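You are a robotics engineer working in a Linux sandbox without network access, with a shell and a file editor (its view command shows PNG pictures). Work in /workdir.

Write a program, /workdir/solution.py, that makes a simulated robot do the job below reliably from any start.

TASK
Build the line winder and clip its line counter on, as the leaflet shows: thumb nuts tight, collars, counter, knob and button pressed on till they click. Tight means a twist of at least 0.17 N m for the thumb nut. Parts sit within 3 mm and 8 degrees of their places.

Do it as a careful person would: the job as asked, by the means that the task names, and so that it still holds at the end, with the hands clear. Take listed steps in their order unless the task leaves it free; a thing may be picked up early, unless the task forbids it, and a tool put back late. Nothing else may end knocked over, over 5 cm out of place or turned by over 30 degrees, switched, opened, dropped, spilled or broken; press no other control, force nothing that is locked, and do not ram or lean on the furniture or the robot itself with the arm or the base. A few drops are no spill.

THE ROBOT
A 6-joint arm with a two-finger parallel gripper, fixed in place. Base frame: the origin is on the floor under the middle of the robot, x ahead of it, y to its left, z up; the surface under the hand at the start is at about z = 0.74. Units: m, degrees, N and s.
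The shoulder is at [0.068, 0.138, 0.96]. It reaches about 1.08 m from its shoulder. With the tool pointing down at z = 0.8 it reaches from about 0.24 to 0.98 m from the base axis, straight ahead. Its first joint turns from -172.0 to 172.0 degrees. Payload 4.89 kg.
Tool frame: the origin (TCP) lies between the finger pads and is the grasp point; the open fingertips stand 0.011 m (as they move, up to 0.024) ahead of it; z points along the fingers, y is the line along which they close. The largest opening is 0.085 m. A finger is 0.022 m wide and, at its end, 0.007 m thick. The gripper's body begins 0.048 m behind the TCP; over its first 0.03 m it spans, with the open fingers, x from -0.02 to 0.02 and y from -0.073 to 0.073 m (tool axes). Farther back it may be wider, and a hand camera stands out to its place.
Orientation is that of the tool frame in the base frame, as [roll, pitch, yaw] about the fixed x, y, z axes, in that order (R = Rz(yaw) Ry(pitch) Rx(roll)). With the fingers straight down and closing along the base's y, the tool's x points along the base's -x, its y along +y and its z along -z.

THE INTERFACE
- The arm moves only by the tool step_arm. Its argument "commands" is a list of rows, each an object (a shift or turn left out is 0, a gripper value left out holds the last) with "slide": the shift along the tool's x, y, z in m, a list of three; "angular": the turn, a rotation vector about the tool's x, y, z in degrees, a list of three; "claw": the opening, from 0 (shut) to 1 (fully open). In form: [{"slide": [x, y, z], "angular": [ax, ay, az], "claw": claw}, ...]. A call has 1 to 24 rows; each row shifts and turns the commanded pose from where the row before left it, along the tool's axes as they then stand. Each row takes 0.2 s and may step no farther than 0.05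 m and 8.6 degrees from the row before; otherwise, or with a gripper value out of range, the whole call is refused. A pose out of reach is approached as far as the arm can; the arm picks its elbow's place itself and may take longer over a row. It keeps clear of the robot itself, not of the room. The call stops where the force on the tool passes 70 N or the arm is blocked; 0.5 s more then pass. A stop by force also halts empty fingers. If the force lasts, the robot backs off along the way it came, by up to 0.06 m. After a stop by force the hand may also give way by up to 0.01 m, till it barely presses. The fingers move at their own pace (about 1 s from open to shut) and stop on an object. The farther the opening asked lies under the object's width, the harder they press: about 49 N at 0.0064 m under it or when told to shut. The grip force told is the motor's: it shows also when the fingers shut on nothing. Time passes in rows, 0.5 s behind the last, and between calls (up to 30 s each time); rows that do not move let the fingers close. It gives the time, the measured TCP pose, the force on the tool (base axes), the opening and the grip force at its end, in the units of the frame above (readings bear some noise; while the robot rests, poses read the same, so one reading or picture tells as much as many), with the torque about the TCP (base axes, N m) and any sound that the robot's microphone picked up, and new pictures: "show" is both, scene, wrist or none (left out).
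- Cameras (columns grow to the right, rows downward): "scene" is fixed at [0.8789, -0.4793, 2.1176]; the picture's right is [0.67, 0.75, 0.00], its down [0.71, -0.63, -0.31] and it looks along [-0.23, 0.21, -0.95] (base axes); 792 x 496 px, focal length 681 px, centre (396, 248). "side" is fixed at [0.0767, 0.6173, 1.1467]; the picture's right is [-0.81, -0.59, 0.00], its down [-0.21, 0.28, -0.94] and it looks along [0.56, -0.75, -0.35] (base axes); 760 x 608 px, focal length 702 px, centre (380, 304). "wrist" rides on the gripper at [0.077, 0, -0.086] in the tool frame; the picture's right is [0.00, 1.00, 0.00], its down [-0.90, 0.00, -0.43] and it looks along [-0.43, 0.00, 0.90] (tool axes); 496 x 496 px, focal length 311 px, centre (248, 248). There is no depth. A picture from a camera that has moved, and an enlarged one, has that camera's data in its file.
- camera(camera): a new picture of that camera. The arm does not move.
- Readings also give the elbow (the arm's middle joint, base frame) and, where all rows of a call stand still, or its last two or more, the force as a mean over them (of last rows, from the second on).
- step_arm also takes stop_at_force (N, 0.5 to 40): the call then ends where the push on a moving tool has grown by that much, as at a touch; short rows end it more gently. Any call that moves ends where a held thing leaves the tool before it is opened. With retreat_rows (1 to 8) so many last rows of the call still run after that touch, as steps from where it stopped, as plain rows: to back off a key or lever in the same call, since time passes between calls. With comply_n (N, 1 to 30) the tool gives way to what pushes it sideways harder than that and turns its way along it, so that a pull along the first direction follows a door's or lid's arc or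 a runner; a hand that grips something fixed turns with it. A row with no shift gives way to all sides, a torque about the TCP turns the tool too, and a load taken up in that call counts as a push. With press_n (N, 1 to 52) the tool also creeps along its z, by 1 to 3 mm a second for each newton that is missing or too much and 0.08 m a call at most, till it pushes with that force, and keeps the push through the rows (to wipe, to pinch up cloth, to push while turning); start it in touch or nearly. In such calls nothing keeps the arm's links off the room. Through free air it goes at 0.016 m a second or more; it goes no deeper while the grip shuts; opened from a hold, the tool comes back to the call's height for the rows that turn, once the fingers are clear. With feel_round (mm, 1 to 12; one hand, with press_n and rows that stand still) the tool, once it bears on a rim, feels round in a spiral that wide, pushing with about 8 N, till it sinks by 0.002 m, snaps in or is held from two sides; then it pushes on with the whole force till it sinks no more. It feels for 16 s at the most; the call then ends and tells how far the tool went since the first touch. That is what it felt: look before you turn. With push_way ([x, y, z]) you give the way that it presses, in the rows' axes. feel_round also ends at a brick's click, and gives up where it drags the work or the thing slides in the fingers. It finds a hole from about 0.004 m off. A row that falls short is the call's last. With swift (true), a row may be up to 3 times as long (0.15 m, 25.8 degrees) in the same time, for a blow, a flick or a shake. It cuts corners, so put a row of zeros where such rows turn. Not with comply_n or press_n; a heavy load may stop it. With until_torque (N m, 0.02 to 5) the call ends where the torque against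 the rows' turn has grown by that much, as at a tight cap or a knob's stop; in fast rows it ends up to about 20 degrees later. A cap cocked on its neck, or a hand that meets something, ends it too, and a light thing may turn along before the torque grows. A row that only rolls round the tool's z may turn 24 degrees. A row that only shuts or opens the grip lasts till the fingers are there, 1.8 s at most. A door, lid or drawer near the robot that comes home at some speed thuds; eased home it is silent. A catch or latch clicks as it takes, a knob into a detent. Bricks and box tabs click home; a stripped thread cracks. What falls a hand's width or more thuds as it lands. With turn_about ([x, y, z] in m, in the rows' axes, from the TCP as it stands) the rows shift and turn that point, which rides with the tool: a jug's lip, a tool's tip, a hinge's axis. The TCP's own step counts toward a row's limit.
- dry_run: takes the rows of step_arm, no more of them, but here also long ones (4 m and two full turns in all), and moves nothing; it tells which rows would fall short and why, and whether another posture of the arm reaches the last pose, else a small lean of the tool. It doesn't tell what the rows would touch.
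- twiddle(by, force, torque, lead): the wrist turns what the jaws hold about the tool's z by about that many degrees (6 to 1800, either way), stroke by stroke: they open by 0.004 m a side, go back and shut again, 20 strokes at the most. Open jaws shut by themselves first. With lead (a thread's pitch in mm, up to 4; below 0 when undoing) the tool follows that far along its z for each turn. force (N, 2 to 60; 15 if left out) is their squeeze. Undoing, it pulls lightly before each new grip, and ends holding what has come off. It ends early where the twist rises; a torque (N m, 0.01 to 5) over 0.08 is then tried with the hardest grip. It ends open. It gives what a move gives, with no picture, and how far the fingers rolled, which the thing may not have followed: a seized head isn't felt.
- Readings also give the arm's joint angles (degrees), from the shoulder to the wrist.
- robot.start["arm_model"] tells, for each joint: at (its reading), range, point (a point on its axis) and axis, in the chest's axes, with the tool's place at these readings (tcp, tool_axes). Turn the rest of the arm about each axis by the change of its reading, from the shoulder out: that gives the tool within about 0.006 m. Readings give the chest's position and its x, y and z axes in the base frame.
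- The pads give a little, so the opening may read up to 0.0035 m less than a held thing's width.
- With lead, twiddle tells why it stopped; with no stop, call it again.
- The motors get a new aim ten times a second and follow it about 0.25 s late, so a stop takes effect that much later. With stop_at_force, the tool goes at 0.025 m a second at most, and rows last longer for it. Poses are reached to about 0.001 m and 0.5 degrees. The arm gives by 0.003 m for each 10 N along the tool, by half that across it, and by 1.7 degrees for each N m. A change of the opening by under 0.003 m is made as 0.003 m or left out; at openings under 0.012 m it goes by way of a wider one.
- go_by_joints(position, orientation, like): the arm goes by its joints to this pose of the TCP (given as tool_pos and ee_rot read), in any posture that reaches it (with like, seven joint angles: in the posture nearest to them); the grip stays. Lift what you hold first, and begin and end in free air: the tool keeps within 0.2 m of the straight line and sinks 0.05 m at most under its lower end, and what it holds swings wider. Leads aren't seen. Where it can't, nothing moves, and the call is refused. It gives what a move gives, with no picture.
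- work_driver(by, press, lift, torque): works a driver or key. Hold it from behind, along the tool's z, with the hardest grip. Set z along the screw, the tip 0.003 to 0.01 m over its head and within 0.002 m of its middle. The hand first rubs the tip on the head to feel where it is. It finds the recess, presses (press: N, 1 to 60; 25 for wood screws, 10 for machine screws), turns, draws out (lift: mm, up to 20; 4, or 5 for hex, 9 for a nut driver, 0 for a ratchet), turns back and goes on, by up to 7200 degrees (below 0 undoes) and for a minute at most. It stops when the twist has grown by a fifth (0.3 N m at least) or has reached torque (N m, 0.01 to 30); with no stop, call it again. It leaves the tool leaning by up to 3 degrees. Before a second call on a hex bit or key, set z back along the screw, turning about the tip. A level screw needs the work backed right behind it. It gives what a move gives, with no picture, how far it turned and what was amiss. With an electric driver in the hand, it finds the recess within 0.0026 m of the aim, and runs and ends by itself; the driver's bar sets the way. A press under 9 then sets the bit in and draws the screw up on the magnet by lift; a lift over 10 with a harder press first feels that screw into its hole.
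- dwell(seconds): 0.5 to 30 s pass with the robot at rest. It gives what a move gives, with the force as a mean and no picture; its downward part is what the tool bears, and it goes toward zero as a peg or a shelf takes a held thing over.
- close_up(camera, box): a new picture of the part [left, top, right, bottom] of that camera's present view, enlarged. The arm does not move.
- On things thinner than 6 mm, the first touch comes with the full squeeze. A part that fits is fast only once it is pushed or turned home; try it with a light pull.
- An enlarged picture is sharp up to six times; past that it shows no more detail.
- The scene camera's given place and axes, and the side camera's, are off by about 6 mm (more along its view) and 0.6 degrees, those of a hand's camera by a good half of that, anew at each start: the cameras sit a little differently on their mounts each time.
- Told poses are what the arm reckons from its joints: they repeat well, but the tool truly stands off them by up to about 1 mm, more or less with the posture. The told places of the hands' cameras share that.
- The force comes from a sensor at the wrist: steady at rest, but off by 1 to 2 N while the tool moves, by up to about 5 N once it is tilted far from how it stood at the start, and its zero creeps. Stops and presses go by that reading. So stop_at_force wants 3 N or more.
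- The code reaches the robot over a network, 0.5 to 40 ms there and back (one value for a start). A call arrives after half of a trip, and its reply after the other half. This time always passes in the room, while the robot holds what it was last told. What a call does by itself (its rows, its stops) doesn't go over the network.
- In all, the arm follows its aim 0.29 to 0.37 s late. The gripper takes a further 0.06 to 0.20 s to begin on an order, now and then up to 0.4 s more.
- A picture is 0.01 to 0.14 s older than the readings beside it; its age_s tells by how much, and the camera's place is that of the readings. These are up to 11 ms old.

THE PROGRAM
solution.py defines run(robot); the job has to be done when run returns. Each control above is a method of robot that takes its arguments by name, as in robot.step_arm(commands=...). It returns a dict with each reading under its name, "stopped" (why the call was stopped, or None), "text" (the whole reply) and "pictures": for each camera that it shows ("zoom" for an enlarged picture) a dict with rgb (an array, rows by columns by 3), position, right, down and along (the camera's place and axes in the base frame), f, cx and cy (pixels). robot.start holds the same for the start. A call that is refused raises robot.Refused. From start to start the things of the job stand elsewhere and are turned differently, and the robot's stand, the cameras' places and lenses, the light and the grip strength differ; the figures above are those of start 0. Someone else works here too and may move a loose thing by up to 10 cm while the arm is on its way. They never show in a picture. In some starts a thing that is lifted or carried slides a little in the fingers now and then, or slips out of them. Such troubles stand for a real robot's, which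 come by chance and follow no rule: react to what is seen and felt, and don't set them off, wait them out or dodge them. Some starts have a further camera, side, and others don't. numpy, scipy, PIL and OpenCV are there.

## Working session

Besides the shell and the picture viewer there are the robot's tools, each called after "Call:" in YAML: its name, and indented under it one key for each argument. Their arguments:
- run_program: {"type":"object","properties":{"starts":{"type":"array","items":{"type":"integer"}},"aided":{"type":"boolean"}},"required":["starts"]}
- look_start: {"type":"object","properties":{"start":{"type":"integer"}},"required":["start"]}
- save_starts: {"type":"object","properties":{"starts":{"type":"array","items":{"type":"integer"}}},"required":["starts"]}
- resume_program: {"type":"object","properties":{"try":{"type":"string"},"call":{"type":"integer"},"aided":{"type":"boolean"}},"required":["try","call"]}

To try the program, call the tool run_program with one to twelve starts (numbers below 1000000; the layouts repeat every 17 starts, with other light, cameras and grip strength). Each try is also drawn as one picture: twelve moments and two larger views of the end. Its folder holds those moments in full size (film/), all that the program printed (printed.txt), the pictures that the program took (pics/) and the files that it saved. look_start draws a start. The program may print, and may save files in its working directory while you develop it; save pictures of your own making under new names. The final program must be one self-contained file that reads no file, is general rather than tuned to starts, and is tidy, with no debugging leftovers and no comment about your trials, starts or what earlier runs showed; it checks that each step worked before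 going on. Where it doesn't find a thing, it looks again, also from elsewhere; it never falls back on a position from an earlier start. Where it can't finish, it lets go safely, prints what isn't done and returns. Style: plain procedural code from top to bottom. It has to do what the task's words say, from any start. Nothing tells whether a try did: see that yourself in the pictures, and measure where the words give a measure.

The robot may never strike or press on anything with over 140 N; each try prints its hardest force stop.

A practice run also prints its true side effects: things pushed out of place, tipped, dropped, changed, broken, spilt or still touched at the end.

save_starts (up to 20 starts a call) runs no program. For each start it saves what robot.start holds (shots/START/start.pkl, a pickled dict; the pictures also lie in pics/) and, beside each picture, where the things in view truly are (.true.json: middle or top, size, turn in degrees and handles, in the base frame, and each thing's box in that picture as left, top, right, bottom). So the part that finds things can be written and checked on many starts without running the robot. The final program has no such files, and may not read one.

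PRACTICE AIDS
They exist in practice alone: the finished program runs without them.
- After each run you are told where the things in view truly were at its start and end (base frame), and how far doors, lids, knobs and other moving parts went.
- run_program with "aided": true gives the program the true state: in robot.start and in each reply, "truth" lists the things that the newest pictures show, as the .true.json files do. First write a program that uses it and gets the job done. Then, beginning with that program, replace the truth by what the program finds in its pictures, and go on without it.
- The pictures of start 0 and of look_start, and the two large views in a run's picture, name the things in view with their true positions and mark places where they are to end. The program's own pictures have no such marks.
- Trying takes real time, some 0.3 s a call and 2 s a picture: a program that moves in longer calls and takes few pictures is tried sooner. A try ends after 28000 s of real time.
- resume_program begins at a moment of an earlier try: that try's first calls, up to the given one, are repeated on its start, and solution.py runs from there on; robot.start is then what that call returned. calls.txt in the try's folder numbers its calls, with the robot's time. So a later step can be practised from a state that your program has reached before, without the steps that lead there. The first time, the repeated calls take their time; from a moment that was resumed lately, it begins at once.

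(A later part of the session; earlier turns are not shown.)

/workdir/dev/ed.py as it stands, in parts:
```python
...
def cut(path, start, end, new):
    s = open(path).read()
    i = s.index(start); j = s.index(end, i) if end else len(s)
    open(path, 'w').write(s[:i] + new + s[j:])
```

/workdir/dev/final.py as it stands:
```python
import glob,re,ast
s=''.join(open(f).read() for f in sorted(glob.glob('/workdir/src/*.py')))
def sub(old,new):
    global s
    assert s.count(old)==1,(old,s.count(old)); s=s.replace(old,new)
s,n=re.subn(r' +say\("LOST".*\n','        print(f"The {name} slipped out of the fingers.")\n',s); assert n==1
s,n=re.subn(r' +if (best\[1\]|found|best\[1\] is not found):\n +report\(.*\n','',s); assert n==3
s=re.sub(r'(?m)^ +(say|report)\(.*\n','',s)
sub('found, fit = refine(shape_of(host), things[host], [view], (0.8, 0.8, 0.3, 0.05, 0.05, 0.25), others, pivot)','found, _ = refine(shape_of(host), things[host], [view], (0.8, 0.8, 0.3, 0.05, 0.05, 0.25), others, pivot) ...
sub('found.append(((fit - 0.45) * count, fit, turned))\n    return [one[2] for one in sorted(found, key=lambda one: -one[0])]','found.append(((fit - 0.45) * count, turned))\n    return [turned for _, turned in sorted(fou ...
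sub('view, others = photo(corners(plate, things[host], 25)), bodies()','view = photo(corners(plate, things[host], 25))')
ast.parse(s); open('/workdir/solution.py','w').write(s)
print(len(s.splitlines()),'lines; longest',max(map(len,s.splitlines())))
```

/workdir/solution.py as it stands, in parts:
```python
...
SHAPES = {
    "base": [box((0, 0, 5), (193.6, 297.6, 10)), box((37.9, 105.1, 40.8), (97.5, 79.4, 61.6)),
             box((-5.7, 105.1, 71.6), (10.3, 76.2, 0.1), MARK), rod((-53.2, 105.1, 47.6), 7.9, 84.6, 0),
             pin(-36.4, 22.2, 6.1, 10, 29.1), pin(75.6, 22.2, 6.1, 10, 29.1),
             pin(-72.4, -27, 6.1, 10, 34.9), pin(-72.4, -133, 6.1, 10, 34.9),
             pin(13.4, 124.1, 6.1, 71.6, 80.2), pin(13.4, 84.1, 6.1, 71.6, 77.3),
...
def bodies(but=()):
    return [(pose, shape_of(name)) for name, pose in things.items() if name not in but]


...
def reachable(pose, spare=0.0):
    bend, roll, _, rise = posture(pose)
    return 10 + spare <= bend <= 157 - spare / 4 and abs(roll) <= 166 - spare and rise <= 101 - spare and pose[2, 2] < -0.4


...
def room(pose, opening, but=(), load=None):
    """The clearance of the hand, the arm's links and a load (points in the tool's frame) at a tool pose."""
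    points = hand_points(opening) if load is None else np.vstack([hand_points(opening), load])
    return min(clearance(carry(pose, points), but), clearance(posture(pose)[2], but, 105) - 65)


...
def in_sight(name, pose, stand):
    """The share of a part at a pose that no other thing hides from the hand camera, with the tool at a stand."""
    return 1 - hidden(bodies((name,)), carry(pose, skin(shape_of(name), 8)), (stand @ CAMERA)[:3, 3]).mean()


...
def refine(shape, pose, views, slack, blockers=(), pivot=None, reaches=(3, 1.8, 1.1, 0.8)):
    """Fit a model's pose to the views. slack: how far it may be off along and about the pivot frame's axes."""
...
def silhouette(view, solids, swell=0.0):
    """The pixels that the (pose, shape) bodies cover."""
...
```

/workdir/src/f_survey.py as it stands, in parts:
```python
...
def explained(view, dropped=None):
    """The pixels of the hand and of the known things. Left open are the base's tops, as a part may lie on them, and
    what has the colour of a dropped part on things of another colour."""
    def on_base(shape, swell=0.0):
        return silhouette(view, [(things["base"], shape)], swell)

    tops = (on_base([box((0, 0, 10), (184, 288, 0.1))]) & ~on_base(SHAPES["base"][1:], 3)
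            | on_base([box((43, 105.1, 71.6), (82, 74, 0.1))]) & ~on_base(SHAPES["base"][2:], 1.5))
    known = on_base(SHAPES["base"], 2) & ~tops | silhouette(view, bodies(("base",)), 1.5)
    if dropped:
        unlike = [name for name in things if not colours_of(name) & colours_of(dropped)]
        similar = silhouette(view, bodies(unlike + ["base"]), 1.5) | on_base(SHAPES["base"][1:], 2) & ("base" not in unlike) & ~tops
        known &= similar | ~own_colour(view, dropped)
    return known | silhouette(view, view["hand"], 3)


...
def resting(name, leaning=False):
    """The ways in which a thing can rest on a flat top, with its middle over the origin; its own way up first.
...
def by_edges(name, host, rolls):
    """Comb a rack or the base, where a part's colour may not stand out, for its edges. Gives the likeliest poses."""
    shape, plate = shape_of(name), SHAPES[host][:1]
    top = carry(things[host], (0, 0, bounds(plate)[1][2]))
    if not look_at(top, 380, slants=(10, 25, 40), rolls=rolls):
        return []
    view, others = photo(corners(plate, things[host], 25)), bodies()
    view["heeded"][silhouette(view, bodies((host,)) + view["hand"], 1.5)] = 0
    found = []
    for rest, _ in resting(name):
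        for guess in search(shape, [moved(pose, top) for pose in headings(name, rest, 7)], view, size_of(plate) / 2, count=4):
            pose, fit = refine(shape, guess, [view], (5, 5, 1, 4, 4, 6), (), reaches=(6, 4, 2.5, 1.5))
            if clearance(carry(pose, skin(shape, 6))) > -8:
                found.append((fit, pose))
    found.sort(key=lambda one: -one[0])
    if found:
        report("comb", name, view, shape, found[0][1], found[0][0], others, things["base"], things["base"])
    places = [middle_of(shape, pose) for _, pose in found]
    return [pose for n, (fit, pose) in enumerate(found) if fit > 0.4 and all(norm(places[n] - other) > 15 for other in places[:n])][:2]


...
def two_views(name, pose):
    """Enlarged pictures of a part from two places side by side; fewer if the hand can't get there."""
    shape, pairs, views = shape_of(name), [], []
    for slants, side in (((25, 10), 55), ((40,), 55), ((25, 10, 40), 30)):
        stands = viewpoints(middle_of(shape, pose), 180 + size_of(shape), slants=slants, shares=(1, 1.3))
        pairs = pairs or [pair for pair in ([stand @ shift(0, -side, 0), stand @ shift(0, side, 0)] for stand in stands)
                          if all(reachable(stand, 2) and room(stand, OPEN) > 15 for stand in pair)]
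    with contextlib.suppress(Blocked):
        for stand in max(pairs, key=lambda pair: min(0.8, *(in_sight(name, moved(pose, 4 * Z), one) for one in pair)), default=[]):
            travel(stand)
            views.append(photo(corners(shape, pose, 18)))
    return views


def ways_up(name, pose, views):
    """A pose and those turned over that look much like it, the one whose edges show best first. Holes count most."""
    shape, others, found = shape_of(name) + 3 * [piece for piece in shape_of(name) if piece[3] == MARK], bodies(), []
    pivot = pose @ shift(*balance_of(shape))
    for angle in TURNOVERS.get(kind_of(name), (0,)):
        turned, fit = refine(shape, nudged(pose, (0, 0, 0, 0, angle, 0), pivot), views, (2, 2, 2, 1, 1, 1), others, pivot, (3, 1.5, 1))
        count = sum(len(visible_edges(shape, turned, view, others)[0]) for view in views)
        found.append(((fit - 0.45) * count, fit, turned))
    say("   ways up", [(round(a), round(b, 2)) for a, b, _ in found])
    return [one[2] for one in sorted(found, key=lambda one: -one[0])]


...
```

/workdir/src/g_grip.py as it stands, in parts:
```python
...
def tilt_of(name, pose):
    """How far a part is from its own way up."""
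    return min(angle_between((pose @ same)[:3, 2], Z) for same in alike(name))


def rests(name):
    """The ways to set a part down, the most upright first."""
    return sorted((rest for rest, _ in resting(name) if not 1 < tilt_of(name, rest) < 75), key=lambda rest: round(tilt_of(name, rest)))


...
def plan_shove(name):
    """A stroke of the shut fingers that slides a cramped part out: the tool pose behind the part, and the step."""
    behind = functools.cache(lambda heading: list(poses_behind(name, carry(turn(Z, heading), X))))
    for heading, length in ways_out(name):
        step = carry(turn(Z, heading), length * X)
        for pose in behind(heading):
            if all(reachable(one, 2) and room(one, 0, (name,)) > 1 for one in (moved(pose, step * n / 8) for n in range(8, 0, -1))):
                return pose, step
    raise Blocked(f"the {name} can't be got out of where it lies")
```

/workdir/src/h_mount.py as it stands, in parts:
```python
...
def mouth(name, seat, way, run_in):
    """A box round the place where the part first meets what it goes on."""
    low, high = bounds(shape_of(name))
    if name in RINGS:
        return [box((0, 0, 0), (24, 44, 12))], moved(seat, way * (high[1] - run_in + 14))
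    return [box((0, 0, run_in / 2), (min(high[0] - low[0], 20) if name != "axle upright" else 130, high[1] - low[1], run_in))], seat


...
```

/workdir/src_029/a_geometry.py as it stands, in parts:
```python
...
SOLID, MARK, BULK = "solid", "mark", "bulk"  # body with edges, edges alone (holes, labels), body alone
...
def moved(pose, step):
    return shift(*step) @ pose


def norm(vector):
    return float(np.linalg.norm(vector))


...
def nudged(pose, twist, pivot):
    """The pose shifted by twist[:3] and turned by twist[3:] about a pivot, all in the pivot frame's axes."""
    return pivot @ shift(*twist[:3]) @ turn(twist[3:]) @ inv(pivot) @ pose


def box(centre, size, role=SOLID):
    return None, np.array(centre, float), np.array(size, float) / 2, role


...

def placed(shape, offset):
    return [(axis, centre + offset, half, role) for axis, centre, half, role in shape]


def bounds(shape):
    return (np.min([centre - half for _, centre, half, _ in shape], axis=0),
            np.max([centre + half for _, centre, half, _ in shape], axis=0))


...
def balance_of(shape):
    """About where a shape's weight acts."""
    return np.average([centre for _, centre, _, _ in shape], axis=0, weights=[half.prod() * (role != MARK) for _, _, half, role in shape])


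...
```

```bash
cd /workdir && grep -n "placed(" src/*.py; python3 - <<'E'
import sys; sys.path.insert(0,'dev')
from ed import *
cut('src/a_geometry.py','def placed(','def bounds(','')
sub('src/a_geometry.py','''    return np.average([centre for _, centre, _, _ in shape], axis=0, weights=[half.prod() * (role != MARK) for _, _, half, role in shape])''',
'''    volumes = [half.prod() * (role != MARK) for _, _, half, role in shape]
    return np.average([centre for _, centre, _, _ in shape], axis=0, weights=volumes)''')
sub('src/f_survey.py','''        similar = silhouette(view, bodies(unlike + ["base"]), 1.5) | on_base(SHAPES["base"][1:], 2) & ("base" not in unlike) & ~tops
''','''        similar = silhouette(view, bodies(unlike + ["base"]), 1.5)
        if "base" not in unlike:
            similar |= on_base(SHAPES["base"][1:], 2) & ~tops
''')
sub('src/f_survey.py','''    return [pose for n, (fit, pose) in enumerate(found) if fit > 0.4 and all(norm(places[n] - other) > 15 for other in places[:n])][:2]''',
'''    return [pose for n, (fit, pose) in enumerate(found)
            if fit > 0.4 and all(norm(places[n] - other) > 15 for other in places[:n])][:2]''')
sub('src/f_survey.py','''        for stand in max(pairs, key=lambda pair: min(0.8, *(in_sight(name, moved(pose, 4 * Z), one) for one in pair)), default=[]):''',
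'''        for stand in max(pairs, default=[],
                         key=lambda pair: min(0.8, *(in_sight(name, moved(pose, 4 * Z), one) for one in pair))):''')
sub('src/f_survey.py','''        turned, fit = refine(shape, nudged(pose, (0, 0, 0, 0, angle, 0), pivot), views, (2, 2, 2, 1, 1, 1), others, pivot, (3, 1.5, 1))''',
'''        guess = nudged(pose, (0, 0, 0, 0, angle, 0), pivot)
        turned, fit = refine(shape, guess, views, (2, 2, 2, 1, 1, 1), others, pivot, (3, 1.5, 1))''')
sub('src/g_grip.py','''    return sorted((rest for rest, _ in resting(name) if not 1 < tilt_of(name, rest) < 75), key=lambda rest: round(tilt_of(name, rest)))''',
'''    steady = [rest for rest, _ in resting(name) if not 1 < tilt_of(name, rest) < 75]
    return sorted(steady, key=lambda rest: round(tilt_of(name, rest)))''')
sub('src/g_grip.py','''            if all(reachable(one, 2) and room(one, 0, (name,)) > 1 for one in (moved(pose, step * n / 8) for n in range(8, 0, -1))):''',
'''            stroke = (moved(pose, step * n / 8) for n in range(8, 0, -1))
            if all(reachable(one, 2) and room(one, 0, (name,)) > 1 for one in stroke):''')
sub('src/h_mount.py','''    return [box((0, 0, run_in / 2), (min(high[0] - low[0], 20) if name != "axle upright" else 130, high[1] - low[1], run_in))], seat''',
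'''    width = 130 if name == "axle upright" else min(high[0] - low[0], 20)
    return [box((0, 0, run_in / 2), (width, high[1] - low[1], run_in))], seat''')
E
grep -n "placed(" src/*.py; python3 dev/final.py; sed -n 205,275p solution.py; python3 -c "
import solution; print('ok')"; cp solution.py dev/final_031.py
```

```text
src/a_geometry.py:100:def placed(shape, offset):
2001 lines; longest 130
                enter, leave = np.maximum(enter, (-b - root) / a), np.minimum(leave, (root - b) / a)
            covered |= (leave > np.maximum(enter, 0)) & (enter < 1)
    return covered


# ---------------------------------------------------------------- the parts
# The base's frame lies on the bench under the middle of its plate: x to the back, y to the motor's side.
# Upright parts have their origin under their foot, round ones in the middle, with their bore along y.

def ring(diameter, length):
    return [rod((0, 0, 0), diameter, length, 1), rod((0, 0, 0), 8.7, length, 1, MARK)]


def spool(diameter, core, flange):
    return ([rod((0, side * (53.8 - flange) / 2, 0), diameter, flange, 1) for side in (-1, 1)]
            + [rod((0, 0, 0), core, 53.8 - 2 * flange, 1), rod((0, 0, 0), 8.7, 53.8, 1, MARK)])


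def pin(x, y, diameter, foot, top, role=SOLID):
    return rod((x, y, (foot + top) / 2), diameter, top - foot, 2, role)


def cradle(x, y, length, width):
    return box((x, y, 7), (length, width, 4), BULK)


SHAPES = {
    "base": [box((0, 0, 5), (193.6, 297.6, 10)), box((37.9, 105.1, 40.8), (97.5, 79.4, 61.6)),
             box((-5.7, 105.1, 71.6), (10.3, 76.2, 0.1), MARK), rod((-53.2, 105.1, 47.6), 7.9, 84.6, 0),
             pin(-36.4, 22.2, 6.1, 10, 29.1), pin(75.6, 22.2, 6.1, 10, 29.1),
             pin(-72.4, -27, 6.1, 10, 34.9), pin(-72.4, -133, 6.1, 10, 34.9),
             pin(13.4, 124.1, 6.1, 71.6, 80.2), pin(13.4, 84.1, 6.1, 71.6, 77.3),
             pin(59.4, 92.1, 5, 71.6, 79.4), pin(59.4, 118.1, 5, 71.6, 79.4),
             box((-78.4, 48.2, 18.7), (22.6, 16.7, 17.4)), box((-78.4, 48.2, 18.7), (14.6, 8.6, 17.4), MARK)],
    "axle upright": [box((0, 0, 3.9), (143.6, 35.6, 7.8)), box((0, 0, 32.9), (31.7, 11.4, 50.2)),
                     rod((0, 0, 57.9), 31.7, 11.4, 1), rod((0, -62.1, 57.9), 7.8, 112.8, 1),
                     pin(-56, 0, 6.8, 0, 7.8, MARK), pin(56, 0, 6.8, 0, 7.8, MARK)],
    "thumb nut": [pin(0, 0, 23.3, 5, 14.5), pin(0, 0, 13, 0, 5), pin(0, 0, 6.5, 0, 14.5, MARK)],
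    "brake hub": ring(43.7, 11.5),
    "felt washer": ring(35.4, 7.9),
    "braid spool": spool(89.2, 74, 4.9),
    "brass spacer": ring(19.7, 17.5),
    "axle collar": ring(26.8, 13.8),
    "drive disc": ring(45.5, 9.8),
    "take-up spool": spool(55.2, 21.9, 3.9),
    "shaft collar": ring(22.8, 13.9),
    "counter rail": [box((0, 0, 6.8), (21.7, 131.7, 13.6)), pin(0, -53, 6.8, 0, 13.6, MARK),
                     pin(0, 53, 6.8, 0, 13.6, MARK), pin(0, -14, 5, 13.6, 22.4), pin(0, 14, 5, 13.6, 22.4)],
    "counter shoe": [box((0, 0, 5.85), (25.7, 41.7, 11.7)), box((0, 0, 16.5), (9.6, 15.6, 9.6)),
                     pin(0, -14, 5.9, 0, 11.7, MARK), pin(0, 14, 5.9, 0, 11.7, MARK),
                     rod((-17.6, 0, 5.8), 4.6, 9.4, 0), rod((-25, 0, 5.8), 10.5, 5.5, 0)],
    "line counter": [box((0, 0, 5.5), (22.4, 28.4, 11)), box((0, 0, 16.1), (22.2, 28.3, 10.2)),
                     rod((5, 0, 33), 35.6, 36, 0), rod((-14, 0, 33), 33.4, 1.6, 0), rod((-22.1, 0, 33), 33.4, 1.6, 0),
                     rod((-18, 0, 33), 23, 8, 0, BULK), rod((0.2, 0, 33), 5, 48.4, 0, BULK),
                     box((-5.9, 0, 52.9), (8, 8, 6)), box((10.2, 0, 50.2), (23.6, 9, 3)), box((0, 0, 5), (10.8, 16.6, 10), MARK)],
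    "tool block": [box((0, 0, 6.85), (23.7, 37.7, 13.7)), pin(0, 0, 11.8, 13.6, 13.7, MARK),
                   pin(0, -13, 5.8, 0, 13.7, MARK), pin(0, 13, 5.8, 0, 13.7, MARK)],
    "line guide": [box((0, 0, 23.9), (13.8, 7.9, 47.8)), rod((0, 0, 55.5), 18.5, 2.4, 1)],
    "speed knob": [pin(0, 0, 21.2, 0, 13.4), pin(0, 0, 19.5, 13.4, 16.4), pin(0, 0, 6.6, 0, 1, MARK)],
    "jog button": [pin(0, 0, 16.3, 0, 9), pin(0, 0, 16, 9, 12.1), pin(0, 0, 6.6, 0, 1, MARK)],
    "axle rack": [box((0, 0, 2.9), (137.6, 185, 5.8)), cradle(3, 47.3, 46, 62), cradle(27, -26.6, 32, 19),
                  cradle(27, -74.6, 30, 16), cradle(-41, -23.6, 24, 25), cradle(-41, -73.6, 28, 22)],
    "shaft rack": [box((0, 0, 2.9), (95.6, 169.6, 5.8)), box((71, -5, 2.9), (46.5, 40, 5.8)), box((81, -5, 13), (23, 17, 14)),
                   cradle(-24, -51.9, 18, 33), cradle(5.8, 41, 62, 36), cradle(27.7, -52.2, 22, 26)],
    "leaflet": [box((0, 0, 152.5), (1, 420, 305))],
}


# ---------------------------------------------------------------- the arm and the hand

OPEN = 85.0
ok
```

Call:
run_program:
  starts: [126,127,128,129,130,131,132,133,134,135,136,137]

```text
start 126: the program ran to its end; ended at 1325 s after 714 calls; force stops 0; side effects: none; picture: runs/031_start126/film.png
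truly, at the start (base frame, m): axle upright middle [0.484, 0.711, 0.777], turned 145.0 degrees; brake hub middle [0.955, 0.183, 0.768], turned 45.0 degrees; felt washer middle [0.989, 0.149, 0.764], turned 45.0 degrees; braid spool middle [0.885, 0.218, 0.79], turned 45.0 degrees; brass spacer middle [0.904, 0.137, 0.756], turned 45.0 degrees; drive disc middle [0.368, 0.489, 0.769], turned -45.0 degrees; empty take-up spool middle [0.324, 0.576, 0.773], turned -45.0 degrees; counter rail middle [0.762, 0.256, 0.752], turned 100.0 degrees; counter shoe middle [0.639, 0.116, 0.751], turned -47.0 degrees; line guide middle [0.41, 0.597, 0.779], turned -45.0 degrees; tool block middle [0.387, 0.253, 0.747], turned -120.0 degrees; axle collar middle [0.94, 0.101, 0.759], turned 45.0 degrees; shaft collar middle [0.405, 0.525, 0.757], turned -45.0 degrees; clip-on line counter middle [0.959, 0.295, 0.758], turned 20.0 degrees; thumb nut middle [0.548, 0.17, 0.747], turned 147.0 degrees; thumb nut middle [0.436, 0.4, 0.747], turned -93.0 degrees
truly, at the end (base frame, m): axle upright middle [0.637, 0.413, 0.787], turned -149.0 degrees; brake hub middle [0.61, 0.44, 0.807], turned 45.0 degrees; felt washer middle [0.617, 0.433, 0.808], turned -135.0 degrees; braid spool middle [0.639, 0.411, 0.807], turned 45.0 degrees; brass spacer middle [0.664, 0.386, 0.807], turned 45.0 degrees; drive disc middle [0.516, 0.481, 0.788], turned -45.0 degrees; empty take-up spool middle [0.493, 0.458, 0.787], turned -45.0 degrees; counter rail middle [0.609, 0.312, 0.762], turned 135.0 degrees; counter shoe middle [0.603, 0.306, 0.775], turned -45.0 degrees; line guide middle [0.513, 0.398, 0.783], turned -45.0 degrees; tool block middle [0.57, 0.536, 0.819], turned 135.0 degrees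; axle collar middle [0.677, 0.374, 0.808], turned 45.0 degrees; shaft collar middle [0.469, 0.434, 0.788], turned -45.0 degrees; clip-on line counter middle [0.609, 0.312, 0.804], turned -45.0 degrees; thumb nut middle [0.571, 0.349, 0.771], turned 165.0 degrees; thumb nut middle [0.561, 0.409, 0.765], turned -104.0 degrees
The line winder is built.

start 127: the program ran to its end; ended at 1348 s after 793 calls; force stops 0; side effects: none; picture: runs/031_start127/film.png
truly, at the start (base frame, m): axle upright middle [0.472, 0.568, 0.777], turned 134.0 degrees; brake hub middle [0.99, 0.076, 0.768], turned 45.0 degrees; felt washer middle [1.024, 0.042, 0.764], turned 45.0 degrees; braid spool middle [0.921, 0.112, 0.79], turned 45.0 degrees; brass spacer middle [0.94, 0.03, 0.756], turned 45.0 degrees; drive disc middle [0.404, 0.383, 0.769], turned -45.0 degrees; empty take-up spool middle [0.359, 0.47, 0.773], turned -45.0 degrees; counter rail middle [0.708, -0.119, 0.752], turned 119.0 degrees; counter shoe middle [0.836, 0.216, 0.751], turned 165.0 degrees; line guide middle [0.445, 0.491, 0.779], turned -45.0 degrees; tool block middle [0.392, 0.287, 0.747], turned 30.0 degrees; axle collar middle [0.975, -0.005, 0.759], turned 45.0 degrees; shaft collar middle [0.441, 0.419, 0.757], turned -45.0 degrees; clip-on line counter middle [0.608, 0.056, 0.758], turned 160.0 degrees; thumb nut middle [0.771, 0.001, 0.747], turned -150.0 degrees; thumb nut middle [0.495, 0.278, 0.747], turned 75.0 degrees
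truly, at the end (base frame, m): axle upright middle [0.673, 0.306, 0.787], turned -142.0 degrees; brake hub middle [0.645, 0.334, 0.807], turned -135.0 degrees; felt washer middle [0.652, 0.327, 0.808], turned -135.0 degrees; braid spool middle [0.674, 0.305, 0.807], turned 45.0 degrees; brass spacer middle [0.7, 0.279, 0.807], turned 45.0 degrees; drive disc middle [0.552, 0.375, 0.788], turned -45.0 degrees; empty take-up spool middle [0.529, 0.352, 0.787], turned -45.0 degrees; counter rail middle [0.644, 0.205, 0.762], turned 135.0 degrees; counter shoe middle [0.639, 0.199, 0.775], turned -45.0 degrees; line guide middle [0.548, 0.291, 0.783], turned -45.0 degrees; tool block middle [0.606, 0.429, 0.819], turned -45.0 degrees; axle collar middle [0.712, 0.267, 0.808], turned 45.0 degrees; shaft collar middle [0.504, 0.327, 0.788], turned -45.0 degrees; clip-on line counter middle [0.645, 0.205, 0.804], turned -45.0 degrees; thumb nut middle [0.681, 0.168, 0.771], turned -140.0 degrees; thumb nut middle [0.597, 0.303, 0.765], turned 60.0 degrees
The counter shoe slipped out of the fingers.
The jog button slipped out of the fingers.
The line winder is built.

start 128: the program ran to its end; ended at 1249 s after 719 calls; force stops 0; side effects: none; picture: runs/031_start128/film.png
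truly, at the start (base frame, m): axle upright middle [0.526, 0.596, 0.777], turned 152.0 degrees; brake hub middle [0.955, 0.041, 0.768], turned 45.0 degrees; felt washer middle [0.989, 0.007, 0.764], turned 45.0 degrees; braid spool middle [0.885, 0.076, 0.79], turned 45.0 degrees; brass spacer middle [0.904, -0.005, 0.756], turned 45.0 degrees; drive disc middle [0.368, 0.347, 0.769], turned -45.0 degrees; empty take-up spool middle [0.324, 0.434, 0.773], turned -45.0 degrees; counter rail middle [0.631, -0.14, 0.752], turned -56.0 degrees; counter shoe middle [0.495, 0.147, 0.751], turned -16.0 degrees; line guide middle [0.41, 0.455, 0.779], turned -45.0 degrees; tool block middle [0.272, 0.195, 0.747], turned -148.0 degrees; axle collar middle [0.94, -0.04, 0.759], turned 45.0 degrees; shaft collar middle [0.405, 0.384, 0.757], turned -45.0 degrees; clip-on line counter middle [0.688, -0.034, 0.758], turned -65.0 degrees; thumb nut middle [0.48, 0.001, 0.747], turned -125.0 degrees; thumb nut middle [0.463, 0.201, 0.747], turned -34.0 degrees
truly, at the end (base frame, m): axle upright middle [0.637, 0.271, 0.787], turned -157.0 degrees; brake hub middle [0.61, 0.299, 0.807], turned 45.0 degrees; felt washer middle [0.617, 0.292, 0.807], turned -135.0 degrees; braid spool middle [0.639, 0.27, 0.807], turned 45.0 degrees; brass spacer middle [0.664, 0.244, 0.807], turned 45.0 degrees; drive disc middle [0.516, 0.339, 0.788], turned -45.0 degrees; empty take-up spool middle [0.493, 0.317, 0.787], turned -45.0 degrees; counter rail middle [0.608, 0.17, 0.762], turned -45.0 degrees; counter shoe middle [0.603, 0.165, 0.775], turned -45.0 degrees; line guide middle [0.513, 0.256, 0.783], turned -45.0 degrees; tool block middle [0.571, 0.394, 0.819], turned -46.0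 degrees; axle collar middle [0.676, 0.232, 0.808], turned 45.0 degrees; shaft collar middle [0.469, 0.292, 0.788], turned -45.0 degrees; clip-on line counter middle [0.609, 0.171, 0.804], turned -45.0 degrees; thumb nut middle [0.561, 0.267, 0.765], turned -98.0 degrees; thumb nut middle [0.571, 0.207, 0.771], turned -28.0 degrees
The felt washer slipped out of the fingers.
The braid spool slipped out of the fingers.
The line winder is built.

start 129: the program ran to its end; ended at 1470 s after 764 calls; force stops 0; side effects: none; picture: runs/031_start129/film.png
truly, at the start (base frame, m): axle upright middle [0.422, 0.572, 0.777], turned 127.0 degrees; brake hub middle [0.919, 0.077, 0.768], turned 45.0 degrees; felt washer middle [0.953, 0.043, 0.764], turned 45.0 degrees; braid spool middle [0.85, 0.112, 0.79], turned 45.0 degrees; brass spacer middle [0.869, 0.031, 0.756], turned 45.0 degrees; drive disc middle [0.333, 0.383, 0.769], turned -45.0 degrees; empty take-up spool middle [0.288, 0.47, 0.773], turned -45.0 degrees; counter rail middle [0.691, 0.189, 0.752], turned -124.0 degrees; counter shoe middle [0.723, 0.051, 0.751], turned 85.0 degrees; line guide middle [0.375, 0.491, 0.779], turned -45.0 degrees; tool block middle [0.471, 0.203, 0.747], turned -59.0 degrees; axle collar middle [0.904, -0.005, 0.759], turned 45.0 degrees; shaft collar middle [0.37, 0.419, 0.757], turned -45.0 degrees; clip-on line counter middle [0.937, 0.22, 0.758], turned -53.0 degrees; thumb nut middle [0.491, 0.486, 0.747], turned -50.0 degrees; thumb nut middle [0.532, 0.012, 0.747], turned -79.0 degrees
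truly, at the end (base frame, m): axle upright middle [0.601, 0.306, 0.787], turned -143.0 degrees; brake hub middle [0.574, 0.333, 0.807], turned 45.0 degrees; felt washer middle [0.581, 0.326, 0.807], turned 45.0 degrees; braid spool middle [0.603, 0.304, 0.807], turned 45.0 degrees; brass spacer middle [0.628, 0.279, 0.808], turned 45.0 degrees; drive disc middle [0.481, 0.375, 0.787], turned -45.0 degrees; empty take-up spool middle [0.458, 0.352, 0.787], turned -45.0 degrees; counter rail middle [0.574, 0.205, 0.762], turned -45.0 degrees; counter shoe middle [0.569, 0.2, 0.775], turned -45.0 degrees; line guide middle [0.478, 0.291, 0.783], turned -45.0 degrees; tool block middle [0.536, 0.429, 0.819], turned -45.0 degrees; axle collar middle [0.64, 0.266, 0.808], turned 45.0 degrees; shaft collar middle [0.433, 0.328, 0.788], turned -45.0 degrees; clip-on line counter middle [0.574, 0.205, 0.804], turned -45.0 degrees; thumb nut middle [0.526, 0.303, 0.765], turned -1.0 degrees; thumb nut middle [0.535, 0.243, 0.771], turned -67.0 degrees
The line winder is built.

start 130: the program ran to its end; ended at 1300 s after 721 calls; force stops 0; side effects: none; picture: runs/031_start130/film.png
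truly, at the start (base frame, m): axle upright middle [0.853, 0.222, 0.777], turned 97.0 degrees; brake hub middle [0.804, -0.496, 0.768], turned 0.0 degrees; felt washer middle [0.804, -0.544, 0.764], turned 0.0 degrees; braid spool middle [0.78, -0.422, 0.79], turned 0.0 degrees; brass spacer middle [0.736, -0.493, 0.756], turned 0.0 degrees; drive disc middle [0.606, 0.135, 0.769], turned -90.0 degrees; empty take-up spool middle [0.636, 0.228, 0.773], turned -90.0 degrees; counter rail middle [0.445, -0.269, 0.752], turned -15.0 degrees; counter shoe middle [0.987, -0.438, 0.751], turned -88.0 degrees; line guide middle [0.712, 0.182, 0.779], turned -90.0 degrees; tool block middle [0.508, 0.155, 0.747], turned -168.0 degrees; axle collar middle [0.736, -0.543, 0.759], turned 0.0 degrees; shaft collar middle [0.658, 0.135, 0.757], turned -90.0 degrees; clip-on line counter middle [0.543, -0.475, 0.758], turned 74.0 degrees; thumb nut middle [0.743, -0.26, 0.747], turned -98.0 degrees; thumb nut middle [0.564, -0.035, 0.747], turned -162.0 degrees
truly, at the end (base frame, m): axle upright middle [0.742, -0.109, 0.787], turned 170.0 degrees; brake hub middle [0.742, -0.07, 0.807], turned 0.0 degrees; felt washer middle [0.742, -0.08, 0.808], turned 180.0 degrees; braid spool middle [0.742, -0.111, 0.807], turned 0.0 degrees; brass spacer middle [0.742, -0.148, 0.808], turned 0.0 degrees; drive disc middle [0.705, 0.025, 0.788], turned -90.0 degrees; empty take-up spool middle [0.673, 0.025, 0.787], turned -90.0 degrees; counter rail middle [0.65, -0.16, 0.762], turned -90.0 degrees; counter shoe middle [0.643, -0.16, 0.775], turned -90.0 degrees; line guide middle [0.644, -0.032, 0.783], turned -90.0 degrees; tool block middle [0.782, 0.025, 0.819], turned 90.0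 degrees; axle collar middle [0.742, -0.165, 0.808], turned 0.0 degrees; shaft collar middle [0.638, 0.025, 0.788], turned -90.0 degrees; clip-on line counter middle [0.651, -0.16, 0.804], turned -90.0 degrees; thumb nut middle [0.65, -0.107, 0.771], turned -91.0 degrees; thumb nut middle [0.798, -0.058, 0.765], turned 162.0 degrees
The line winder is built.

start 131: the program ran to its end; ended at 1307 s after 689 calls; force stops 0; side effects: none; picture: runs/031_start131/film.png
truly, at the start (base frame, m): axle upright middle [0.498, 0.588, 0.777], turned 122.0 degrees; brake hub middle [0.955, 0.041, 0.768], turned 45.0 degrees; felt washer middle [0.989, 0.007, 0.764], turned 45.0 degrees; braid spool middle [0.885, 0.076, 0.79], turned 45.0 degrees; brass spacer middle [0.904, -0.005, 0.756], turned 45.0 degrees; drive disc middle [0.368, 0.347, 0.769], turned -45.0 degrees; empty take-up spool middle [0.324, 0.434, 0.773], turned -45.0 degrees; counter rail middle [0.729, -0.008, 0.752], turned 118.0 degrees; counter shoe middle [0.563, 0.072, 0.751], turned 87.0 degrees; line guide middle [0.41, 0.455, 0.779], turned -45.0 degrees; tool block middle [0.31, 0.304, 0.747], turned -161.0 degrees; axle collar middle [0.94, -0.04, 0.759], turned 45.0 degrees; shaft collar middle [0.405, 0.384, 0.757], turned -45.0 degrees; clip-on line counter middle [0.644, -0.03, 0.758], turned -41.0 degrees; thumb nut middle [0.405, 0.082, 0.747], turned -164.0 degrees; thumb nut middle [0.746, 0.129, 0.747], turned -85.0 degrees
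truly, at the end (base frame, m): axle upright middle [0.637, 0.271, 0.787], turned -139.0 degrees; brake hub middle [0.61, 0.298, 0.807], turned 45.0 degrees; felt washer middle [0.617, 0.291, 0.808], turned -135.0 degrees; braid spool middle [0.639, 0.269, 0.807], turned 45.0 degrees; brass spacer middle [0.664, 0.243, 0.807], turned 45.0 degrees; drive disc middle [0.516, 0.339, 0.788], turned -45.0 degrees; empty take-up spool middle [0.493, 0.317, 0.787], turned -45.0 degrees; counter rail middle [0.608, 0.169, 0.762], turned 135.0 degrees; counter shoe middle [0.603, 0.164, 0.775], turned -45.0 degrees; line guide middle [0.513, 0.255, 0.783], turned -45.0 degrees; tool block middle [0.571, 0.394, 0.819], turned 135.0 degrees; axle collar middle [0.676, 0.231, 0.808], turned 45.0 degrees; shaft collar middle [0.469, 0.292, 0.788], turned -45.0 degrees; clip-on line counter middle [0.609, 0.169, 0.804], turned -45.0 degrees; thumb nut middle [0.561, 0.267, 0.765], turned -129.0 degrees; thumb nut middle [0.646, 0.132, 0.771], turned -93.0 degrees
The line winder is built.

start 132: the program ran to its end; ended at 1275 s after 712 calls; force stops 0; side effects: none; picture: runs/031_start132/film.png
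truly, at the start (base frame, m): axle upright middle [0.471, 0.548, 0.777], turned 135.0 degrees; brake hub middle [0.99, 0.076, 0.768], turned 45.0 degrees; felt washer middle [1.024, 0.042, 0.764], turned 45.0 degrees; braid spool middle [0.921, 0.112, 0.79], turned 45.0 degrees; brass spacer middle [0.94, 0.03, 0.756], turned 45.0 degrees; drive disc middle [0.404, 0.383, 0.769], turned -45.0 degrees; empty take-up spool middle [0.359, 0.47, 0.773], turned -45.0 degrees; counter rail middle [0.847, -0.046, 0.752], turned -4.0 degrees; counter shoe middle [0.745, 0.063, 0.751], turned 58.0 degrees; line guide middle [0.445, 0.491, 0.779], turned -45.0 degrees; tool block middle [0.347, 0.281, 0.747], turned -70.0 degrees; axle collar middle [0.975, -0.005, 0.759], turned 45.0 degrees; shaft collar middle [0.441, 0.419, 0.757], turned -45.0 degrees; clip-on line counter middle [0.699, 0.139, 0.768], turned 22.0 degrees; thumb nut middle [0.623, 0.025, 0.747], turned -74.0 degrees; thumb nut middle [0.689, -0.03, 0.747], turned 76.0 degrees
truly, at the end (base frame, m): axle upright middle [0.672, 0.306, 0.787], turned -155.0 degrees; brake hub middle [0.644, 0.334, 0.807], turned -135.0 degrees; felt washer middle [0.652, 0.326, 0.807], turned -135.0 degrees; braid spool middle [0.674, 0.305, 0.807], turned 45.0 degrees; brass spacer middle [0.699, 0.279, 0.807], turned 45.0 degrees; drive disc middle [0.552, 0.375, 0.787], turned -45.0 degrees; empty take-up spool middle [0.529, 0.352, 0.787], turned -45.0 degrees; counter rail middle [0.644, 0.205, 0.762], turned -45.0 degrees; counter shoe middle [0.639, 0.2, 0.775], turned -45.0 degrees; line guide middle [0.549, 0.291, 0.783], turned -45.0 degrees; tool block middle [0.606, 0.429, 0.819], turned 135.0 degrees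; axle collar middle [0.711, 0.267, 0.808], turned 45.0 degrees; shaft collar middle [0.504, 0.327, 0.788], turned -45.0 degrees; clip-on line counter middle [0.645, 0.205, 0.804], turned -45.0 degrees; thumb nut middle [0.681, 0.168, 0.771], turned -65.0 degrees; thumb nut middle [0.606, 0.243, 0.771], turned 111.0 degrees
The line winder is built.

start 133: the program ran to its end; ended at 1374 s after 767 calls; force stops 0; side effects: none; picture: runs/031_start133/film.png
truly, at the start (base frame, m): axle upright middle [0.41, 0.701, 0.777], turned 136.0 degrees; brake hub middle [0.919, 0.218, 0.768], turned 45.0 degrees; felt washer middle [0.953, 0.184, 0.764], turned 45.0 degrees; braid spool middle [0.85, 0.253, 0.79], turned 45.0 degrees; brass spacer middle [0.869, 0.172, 0.756], turned 45.0 degrees; drive disc middle [0.333, 0.524, 0.769], turned -45.0 degrees; empty take-up spool middle [0.289, 0.611, 0.773], turned -45.0 degrees; counter rail middle [0.589, 0.193, 0.752], turned 99.0 degrees; counter shoe middle [0.815, 0.112, 0.751], turned -15.0 degrees; line guide middle [0.375, 0.632, 0.779], turned -45.0 degrees; tool block middle [0.35, 0.428, 0.747], turned 126.0 degrees; axle collar middle [0.904, 0.136, 0.759], turned 45.0 degrees; shaft collar middle [0.37, 0.561, 0.757], turned -45.0 degrees; clip-on line counter middle [0.746, 0.07, 0.758], turned 149.0 degrees; thumb nut middle [0.398, 0.285, 0.747], turned -104.0 degrees; thumb nut middle [0.719, 0.31, 0.747], turned 3.0 degrees
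truly, at the end (base frame, m): axle upright middle [0.602, 0.448, 0.787], turned 178.0 degrees; brake hub middle [0.575, 0.476, 0.807], turned 45.0 degrees; felt washer middle [0.582, 0.469, 0.807], turned 45.0 degrees; braid spool middle [0.604, 0.447, 0.807], turned 45.0 degrees; brass spacer middle [0.629, 0.421, 0.807], turned 45.0 degrees; drive disc middle [0.481, 0.516, 0.787], turned -45.0 degrees; empty take-up spool middle [0.458, 0.493, 0.787], turned -45.0 degrees; counter rail middle [0.573, 0.346, 0.762], turned 135.0 degrees; counter shoe middle [0.568, 0.341, 0.775], turned -45.0 degrees; line guide middle [0.478, 0.433, 0.783], turned -45.0 degrees; tool block middle [0.536, 0.57, 0.819], turned -45.0 degrees; axle collar middle [0.642, 0.409, 0.808], turned 45.0 degrees; shaft collar middle [0.434, 0.469, 0.788], turned -45.0 degrees; clip-on line counter middle [0.573, 0.347, 0.804], turned -45.0 degrees; thumb nut middle [0.526, 0.444, 0.765], turned -97.0 degrees; thumb nut middle [0.535, 0.384, 0.771], turned -133.0 degrees
The thumb nut 3 slipped out of the fingers.
The line winder is built.

start 134: the program ran to its end; ended at 1357 s after 747 calls; force stops 0; side effects: none; picture: runs/031_start134/film.png
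truly, at the start (base frame, m): axle upright middle [0.62, 0.154, 0.777], turned 90.0 degrees; brake hub middle [0.654, -0.546, 0.768], turned 0.0 degrees; felt washer middle [0.654, -0.594, 0.764], turned 0.0 degrees; braid spool middle [0.63, -0.472, 0.79], turned 0.0 degrees; brass spacer middle [0.586, -0.543, 0.756], turned 0.0 degrees; drive disc middle [0.456, 0.085, 0.769], turned -90.0 degrees; empty take-up spool middle [0.486, 0.178, 0.773], turned -90.0 degrees; counter rail middle [0.545, -0.354, 0.752], turned -24.0 degrees; counter shoe middle [0.368, -0.611, 0.751], turned -38.0 degrees; line guide middle [0.562, 0.132, 0.779], turned -90.0 degrees; tool block middle [0.376, -0.231, 0.747], turned -55.0 degrees; axle collar middle [0.586, -0.593, 0.759], turned 0.0 degrees; shaft collar middle [0.508, 0.085, 0.757], turned -90.0 degrees; clip-on line counter middle [0.25, -0.388, 0.758], turned 84.0 degrees; thumb nut middle [0.351, -0.123, 0.747], turned -82.0 degrees; thumb nut middle [0.585, 0.044, 0.747], turned 80.0 degrees
truly, at the end (base frame, m): axle upright middle [0.593, -0.158, 0.787], turned 161.0 degrees; brake hub middle [0.593, -0.12, 0.807], turned 0.0 degrees; felt washer middle [0.593, -0.13, 0.807], turned 0.0 degrees; braid spool middle [0.593, -0.161, 0.807], turned 0.0 degrees; brass spacer middle [0.593, -0.197, 0.807], turned -180.0 degrees; drive disc middle [0.555, -0.025, 0.788], turned -90.0 degrees; empty take-up spool middle [0.523, -0.025, 0.787], turned -90.0 degrees; counter rail middle [0.501, -0.211, 0.762], turned -90.0 degrees; counter shoe middle [0.493, -0.21, 0.775], turned -90.0 degrees; line guide middle [0.494, -0.082, 0.783], turned -90.0 degrees; tool block middle [0.632, -0.025, 0.819], turned -90.0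 degrees; axle collar middle [0.593, -0.214, 0.808], turned 0.0 degrees; shaft collar middle [0.488, -0.025, 0.788], turned -90.0 degrees; clip-on line counter middle [0.501, -0.21, 0.804], turned -90.0 degrees; thumb nut middle [0.5, -0.263, 0.771], turned -88.0 degrees; thumb nut middle [0.536, -0.108, 0.765], turned 83.0 degrees
The line counter slipped out of the fingers.
The line winder is built.

start 135: the program ran to its end; ended at 1424 s after 773 calls; force stops 0; side effects: none; picture: runs/031_start135/film.png
truly, at the start (base frame, m): axle upright middle [0.62, 0.054, 0.777], turned 90.0 degrees; brake hub middle [0.654, -0.646, 0.768], turned 0.0 degrees; felt washer middle [0.654, -0.694, 0.764], turned 0.0 degrees; braid spool middle [0.63, -0.572, 0.79], turned 0.0 degrees; brass spacer middle [0.586, -0.643, 0.756], turned 0.0 degrees; drive disc middle [0.456, -0.015, 0.769], turned -90.0 degrees; empty take-up spool middle [0.486, 0.078, 0.773], turned -90.0 degrees; counter rail middle [0.288, -0.336, 0.752], turned -7.0 degrees; counter shoe middle [0.68, -0.436, 0.751], turned 15.0 degrees; line guide middle [0.562, 0.032, 0.779], turned -90.0 degrees; tool block middle [0.601, -0.055, 0.747], turned 33.0 degrees; axle collar middle [0.586, -0.693, 0.759], turned 0.0 degrees; shaft collar middle [0.508, -0.015, 0.757], turned -90.0 degrees; clip-on line counter middle [0.733, -0.69, 0.758], turned -142.0 degrees; thumb nut middle [0.543, -0.456, 0.747], turned -75.0 degrees; thumb nut middle [0.349, -0.471, 0.747], turned 0.0 degrees
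truly, at the end (base frame, m): axle upright middle [0.592, -0.259, 0.787], turned 167.0 degrees; brake hub middle [0.592, -0.22, 0.807], turned 0.0 degrees; felt washer middle [0.592, -0.231, 0.807], turned 0.0 degrees; braid spool middle [0.592, -0.262, 0.807], turned 0.0 degrees; brass spacer middle [0.592, -0.298, 0.807], turned 0.0 degrees; drive disc middle [0.555, -0.125, 0.788], turned -90.0 degrees; empty take-up spool middle [0.523, -0.125, 0.787], turned -90.0 degrees; counter rail middle [0.5, -0.311, 0.762], turned -90.0 degrees; counter shoe middle [0.492, -0.311, 0.775], turned -90.0 degrees; line guide middle [0.494, -0.182, 0.783], turned -90.0 degrees; tool block middle [0.632, -0.125, 0.819], turned 90.0 degrees; axle collar middle [0.592, -0.315, 0.808], turned 0.0 degrees; shaft collar middle [0.488, -0.125, 0.788], turned -90.0 degrees; clip-on line counter middle [0.5, -0.311, 0.804], turned -90.0 degrees; thumb nut middle [0.5, -0.257, 0.771], turned -54.0 degrees; thumb nut middle [0.5, -0.363, 0.771], turned 9.0 degrees
The thumb nut 1 slipped out of the fingers.
The thumb nut 1 slipped out of the fingers.
The line winder is built.

start 136: the program ran to its end; ended at 1303 s after 763 calls; force stops 0; side effects: none; picture: runs/031_start136/film.png
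truly, at the start (base frame, m): axle upright middle [0.629, 0.211, 0.777], turned 85.0 degrees; brake hub middle [0.654, -0.496, 0.768], turned 0.0 degrees; felt washer middle [0.654, -0.544, 0.764], turned 0.0 degrees; braid spool middle [0.63, -0.422, 0.79], turned 0.0 degrees; brass spacer middle [0.586, -0.493, 0.756], turned 0.0 degrees; drive disc middle [0.456, 0.135, 0.769], turned -90.0 degrees; empty take-up spool middle [0.486, 0.228, 0.773], turned -90.0 degrees; counter rail middle [0.44, -0.479, 0.752], turned -130.0 degrees; counter shoe middle [0.844, -0.407, 0.751], turned 25.0 degrees; line guide middle [0.562, 0.182, 0.779], turned -90.0 degrees; tool block middle [0.609, 0.11, 0.747], turned -90.0 degrees; axle collar middle [0.586, -0.543, 0.759], turned 0.0 degrees; shaft collar middle [0.508, 0.135, 0.757], turned -90.0 degrees; clip-on line counter middle [0.367, -0.263, 0.758], turned 121.0 degrees; thumb nut middle [0.365, 0.155, 0.747], turned -165.0 degrees; thumb nut middle [0.642, -0.301, 0.747], turned -132.0 degrees
truly, at the end (base frame, m): axle upright middle [0.591, -0.108, 0.787], turned 99.0 degrees; brake hub middle [0.592, -0.07, 0.807], turned 0.0 degrees; felt washer middle [0.592, -0.08, 0.807], turned 0.0 degrees; braid spool middle [0.591, -0.111, 0.807], turned 0.0 degrees; brass spacer middle [0.591, -0.147, 0.807], turned 0.0 degrees; drive disc middle [0.555, 0.025, 0.787], turned -90.0 degrees; empty take-up spool middle [0.523, 0.025, 0.787], turned -90.0 degrees; counter rail middle [0.501, -0.16, 0.762], turned -90.0 degrees; counter shoe middle [0.493, -0.16, 0.775], turned -90.0 degrees; line guide middle [0.494, -0.032, 0.783], turned -90.0 degrees; tool block middle [0.632, 0.025, 0.819], turned -90.0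 degrees; axle collar middle [0.591, -0.164, 0.808], turned 0.0 degrees; shaft collar middle [0.488, 0.025, 0.788], turned -90.0 degrees; clip-on line counter middle [0.501, -0.16, 0.804], turned -91.0 degrees; thumb nut middle [0.648, -0.058, 0.765], turned 140.0 degrees; thumb nut middle [0.5, -0.213, 0.771], turned -139.0 degrees
The thumb nut 2 slipped out of the fingers.
The counter rail slipped out of the fingers.
The thumb nut 3 slipped out of the fingers.
The line winder is built.

start 137: the program ran to its end; ended at 1306 s after 718 calls; force stops 0; side effects: none; picture: runs/031_start137/film.png
truly, at the start (base frame, m): axle upright middle [0.43, 0.597, 0.777], turned 136.0 degrees; brake hub middle [0.955, 0.112, 0.768], turned 45.0 degrees; felt washer middle [0.989, 0.078, 0.764], turned 45.0 degrees; braid spool middle [0.885, 0.147, 0.79], turned 45.0 degrees; brass spacer middle [0.904, 0.066, 0.756], turned 45.0 degrees; drive disc middle [0.368, 0.418, 0.769], turned -45.0 degrees; empty take-up spool middle [0.324, 0.505, 0.773], turned -45.0 degrees; counter rail middle [0.654, -0.014, 0.752], turned 180.0 degrees; counter shoe middle [0.711, 0.069, 0.751], turned 118.0 degrees; line guide middle [0.41, 0.526, 0.779], turned -45.0 degrees; tool block middle [0.421, 0.24, 0.747], turned -126.0 degrees; axle collar middle [0.94, 0.031, 0.759], turned 45.0 degrees; shaft collar middle [0.405, 0.455, 0.757], turned -45.0 degrees; clip-on line counter middle [0.613, 0.16, 0.758], turned 89.0 degrees; thumb nut middle [0.48, 0.159, 0.747], turned -68.0 degrees; thumb nut middle [0.6, 0.066, 0.747], turned -32.0 degrees
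truly, at the end (base frame, m): axle upright middle [0.637, 0.343, 0.787], turned -163.0 degrees; brake hub middle [0.61, 0.37, 0.807], turned 45.0 degrees; felt washer middle [0.617, 0.363, 0.807], turned -135.0 degrees; braid spool middle [0.639, 0.341, 0.807], turned 45.0 degrees; brass spacer middle [0.664, 0.316, 0.807], turned 45.0 degrees; drive disc middle [0.516, 0.41, 0.787], turned -45.0 degrees; empty take-up spool middle [0.493, 0.388, 0.787], turned -45.0 degrees; counter rail middle [0.608, 0.241, 0.762], turned 135.0 degrees; counter shoe middle [0.603, 0.235, 0.775], turned -45.0 degrees; line guide middle [0.513, 0.327, 0.783], turned -45.0 degrees; tool block middle [0.571, 0.465, 0.819], turned 135.0 degrees; axle collar middle [0.676, 0.303, 0.808], turned 45.0 degrees; shaft collar middle [0.469, 0.363, 0.788], turned -45.0 degrees; clip-on line counter middle [0.609, 0.241, 0.804], turned -45.0 degrees; thumb nut middle [0.561, 0.338, 0.765], turned -52.0 degrees; thumb nut middle [0.646, 0.203, 0.771], turned -37.0 degrees
The line winder is built.
```

```bash
cd /workdir && cmp solution.py runs/031_start126/solution.py && echo same; ls runs/031_start126 runs/031_start126/film; ls runs/031_start126/pics | tail -8; tail -8 runs/031_start126/calls.txt
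```

```text
same
runs/031_start126:
calls.txt
film
film.png
pics
printed.txt
solution.py

runs/031_start126/film:
00_0s.png
01_40s.png
02_94s.png
03_136s.png
04_198s.png
05_282s.png
06_453s.png
07_644s.png
08_795s.png
09_928s.png
10_1141s.png
11_1325s.png
745_zoom.json
745_zoom.png
751_zoom.json
751_zoom.png
752_zoom.json
752_zoom.png
770_zoom.json
770_zoom.png
707 1316.3 s step_arm
708 1318.6 s step_arm
709 1319.5 s step_arm
710 1321.5 s step_arm
711 1321.6 s close_up
712 1323.1 s step_arm
713 1324.0 s step_arm
714 1324.9 s step_arm
```

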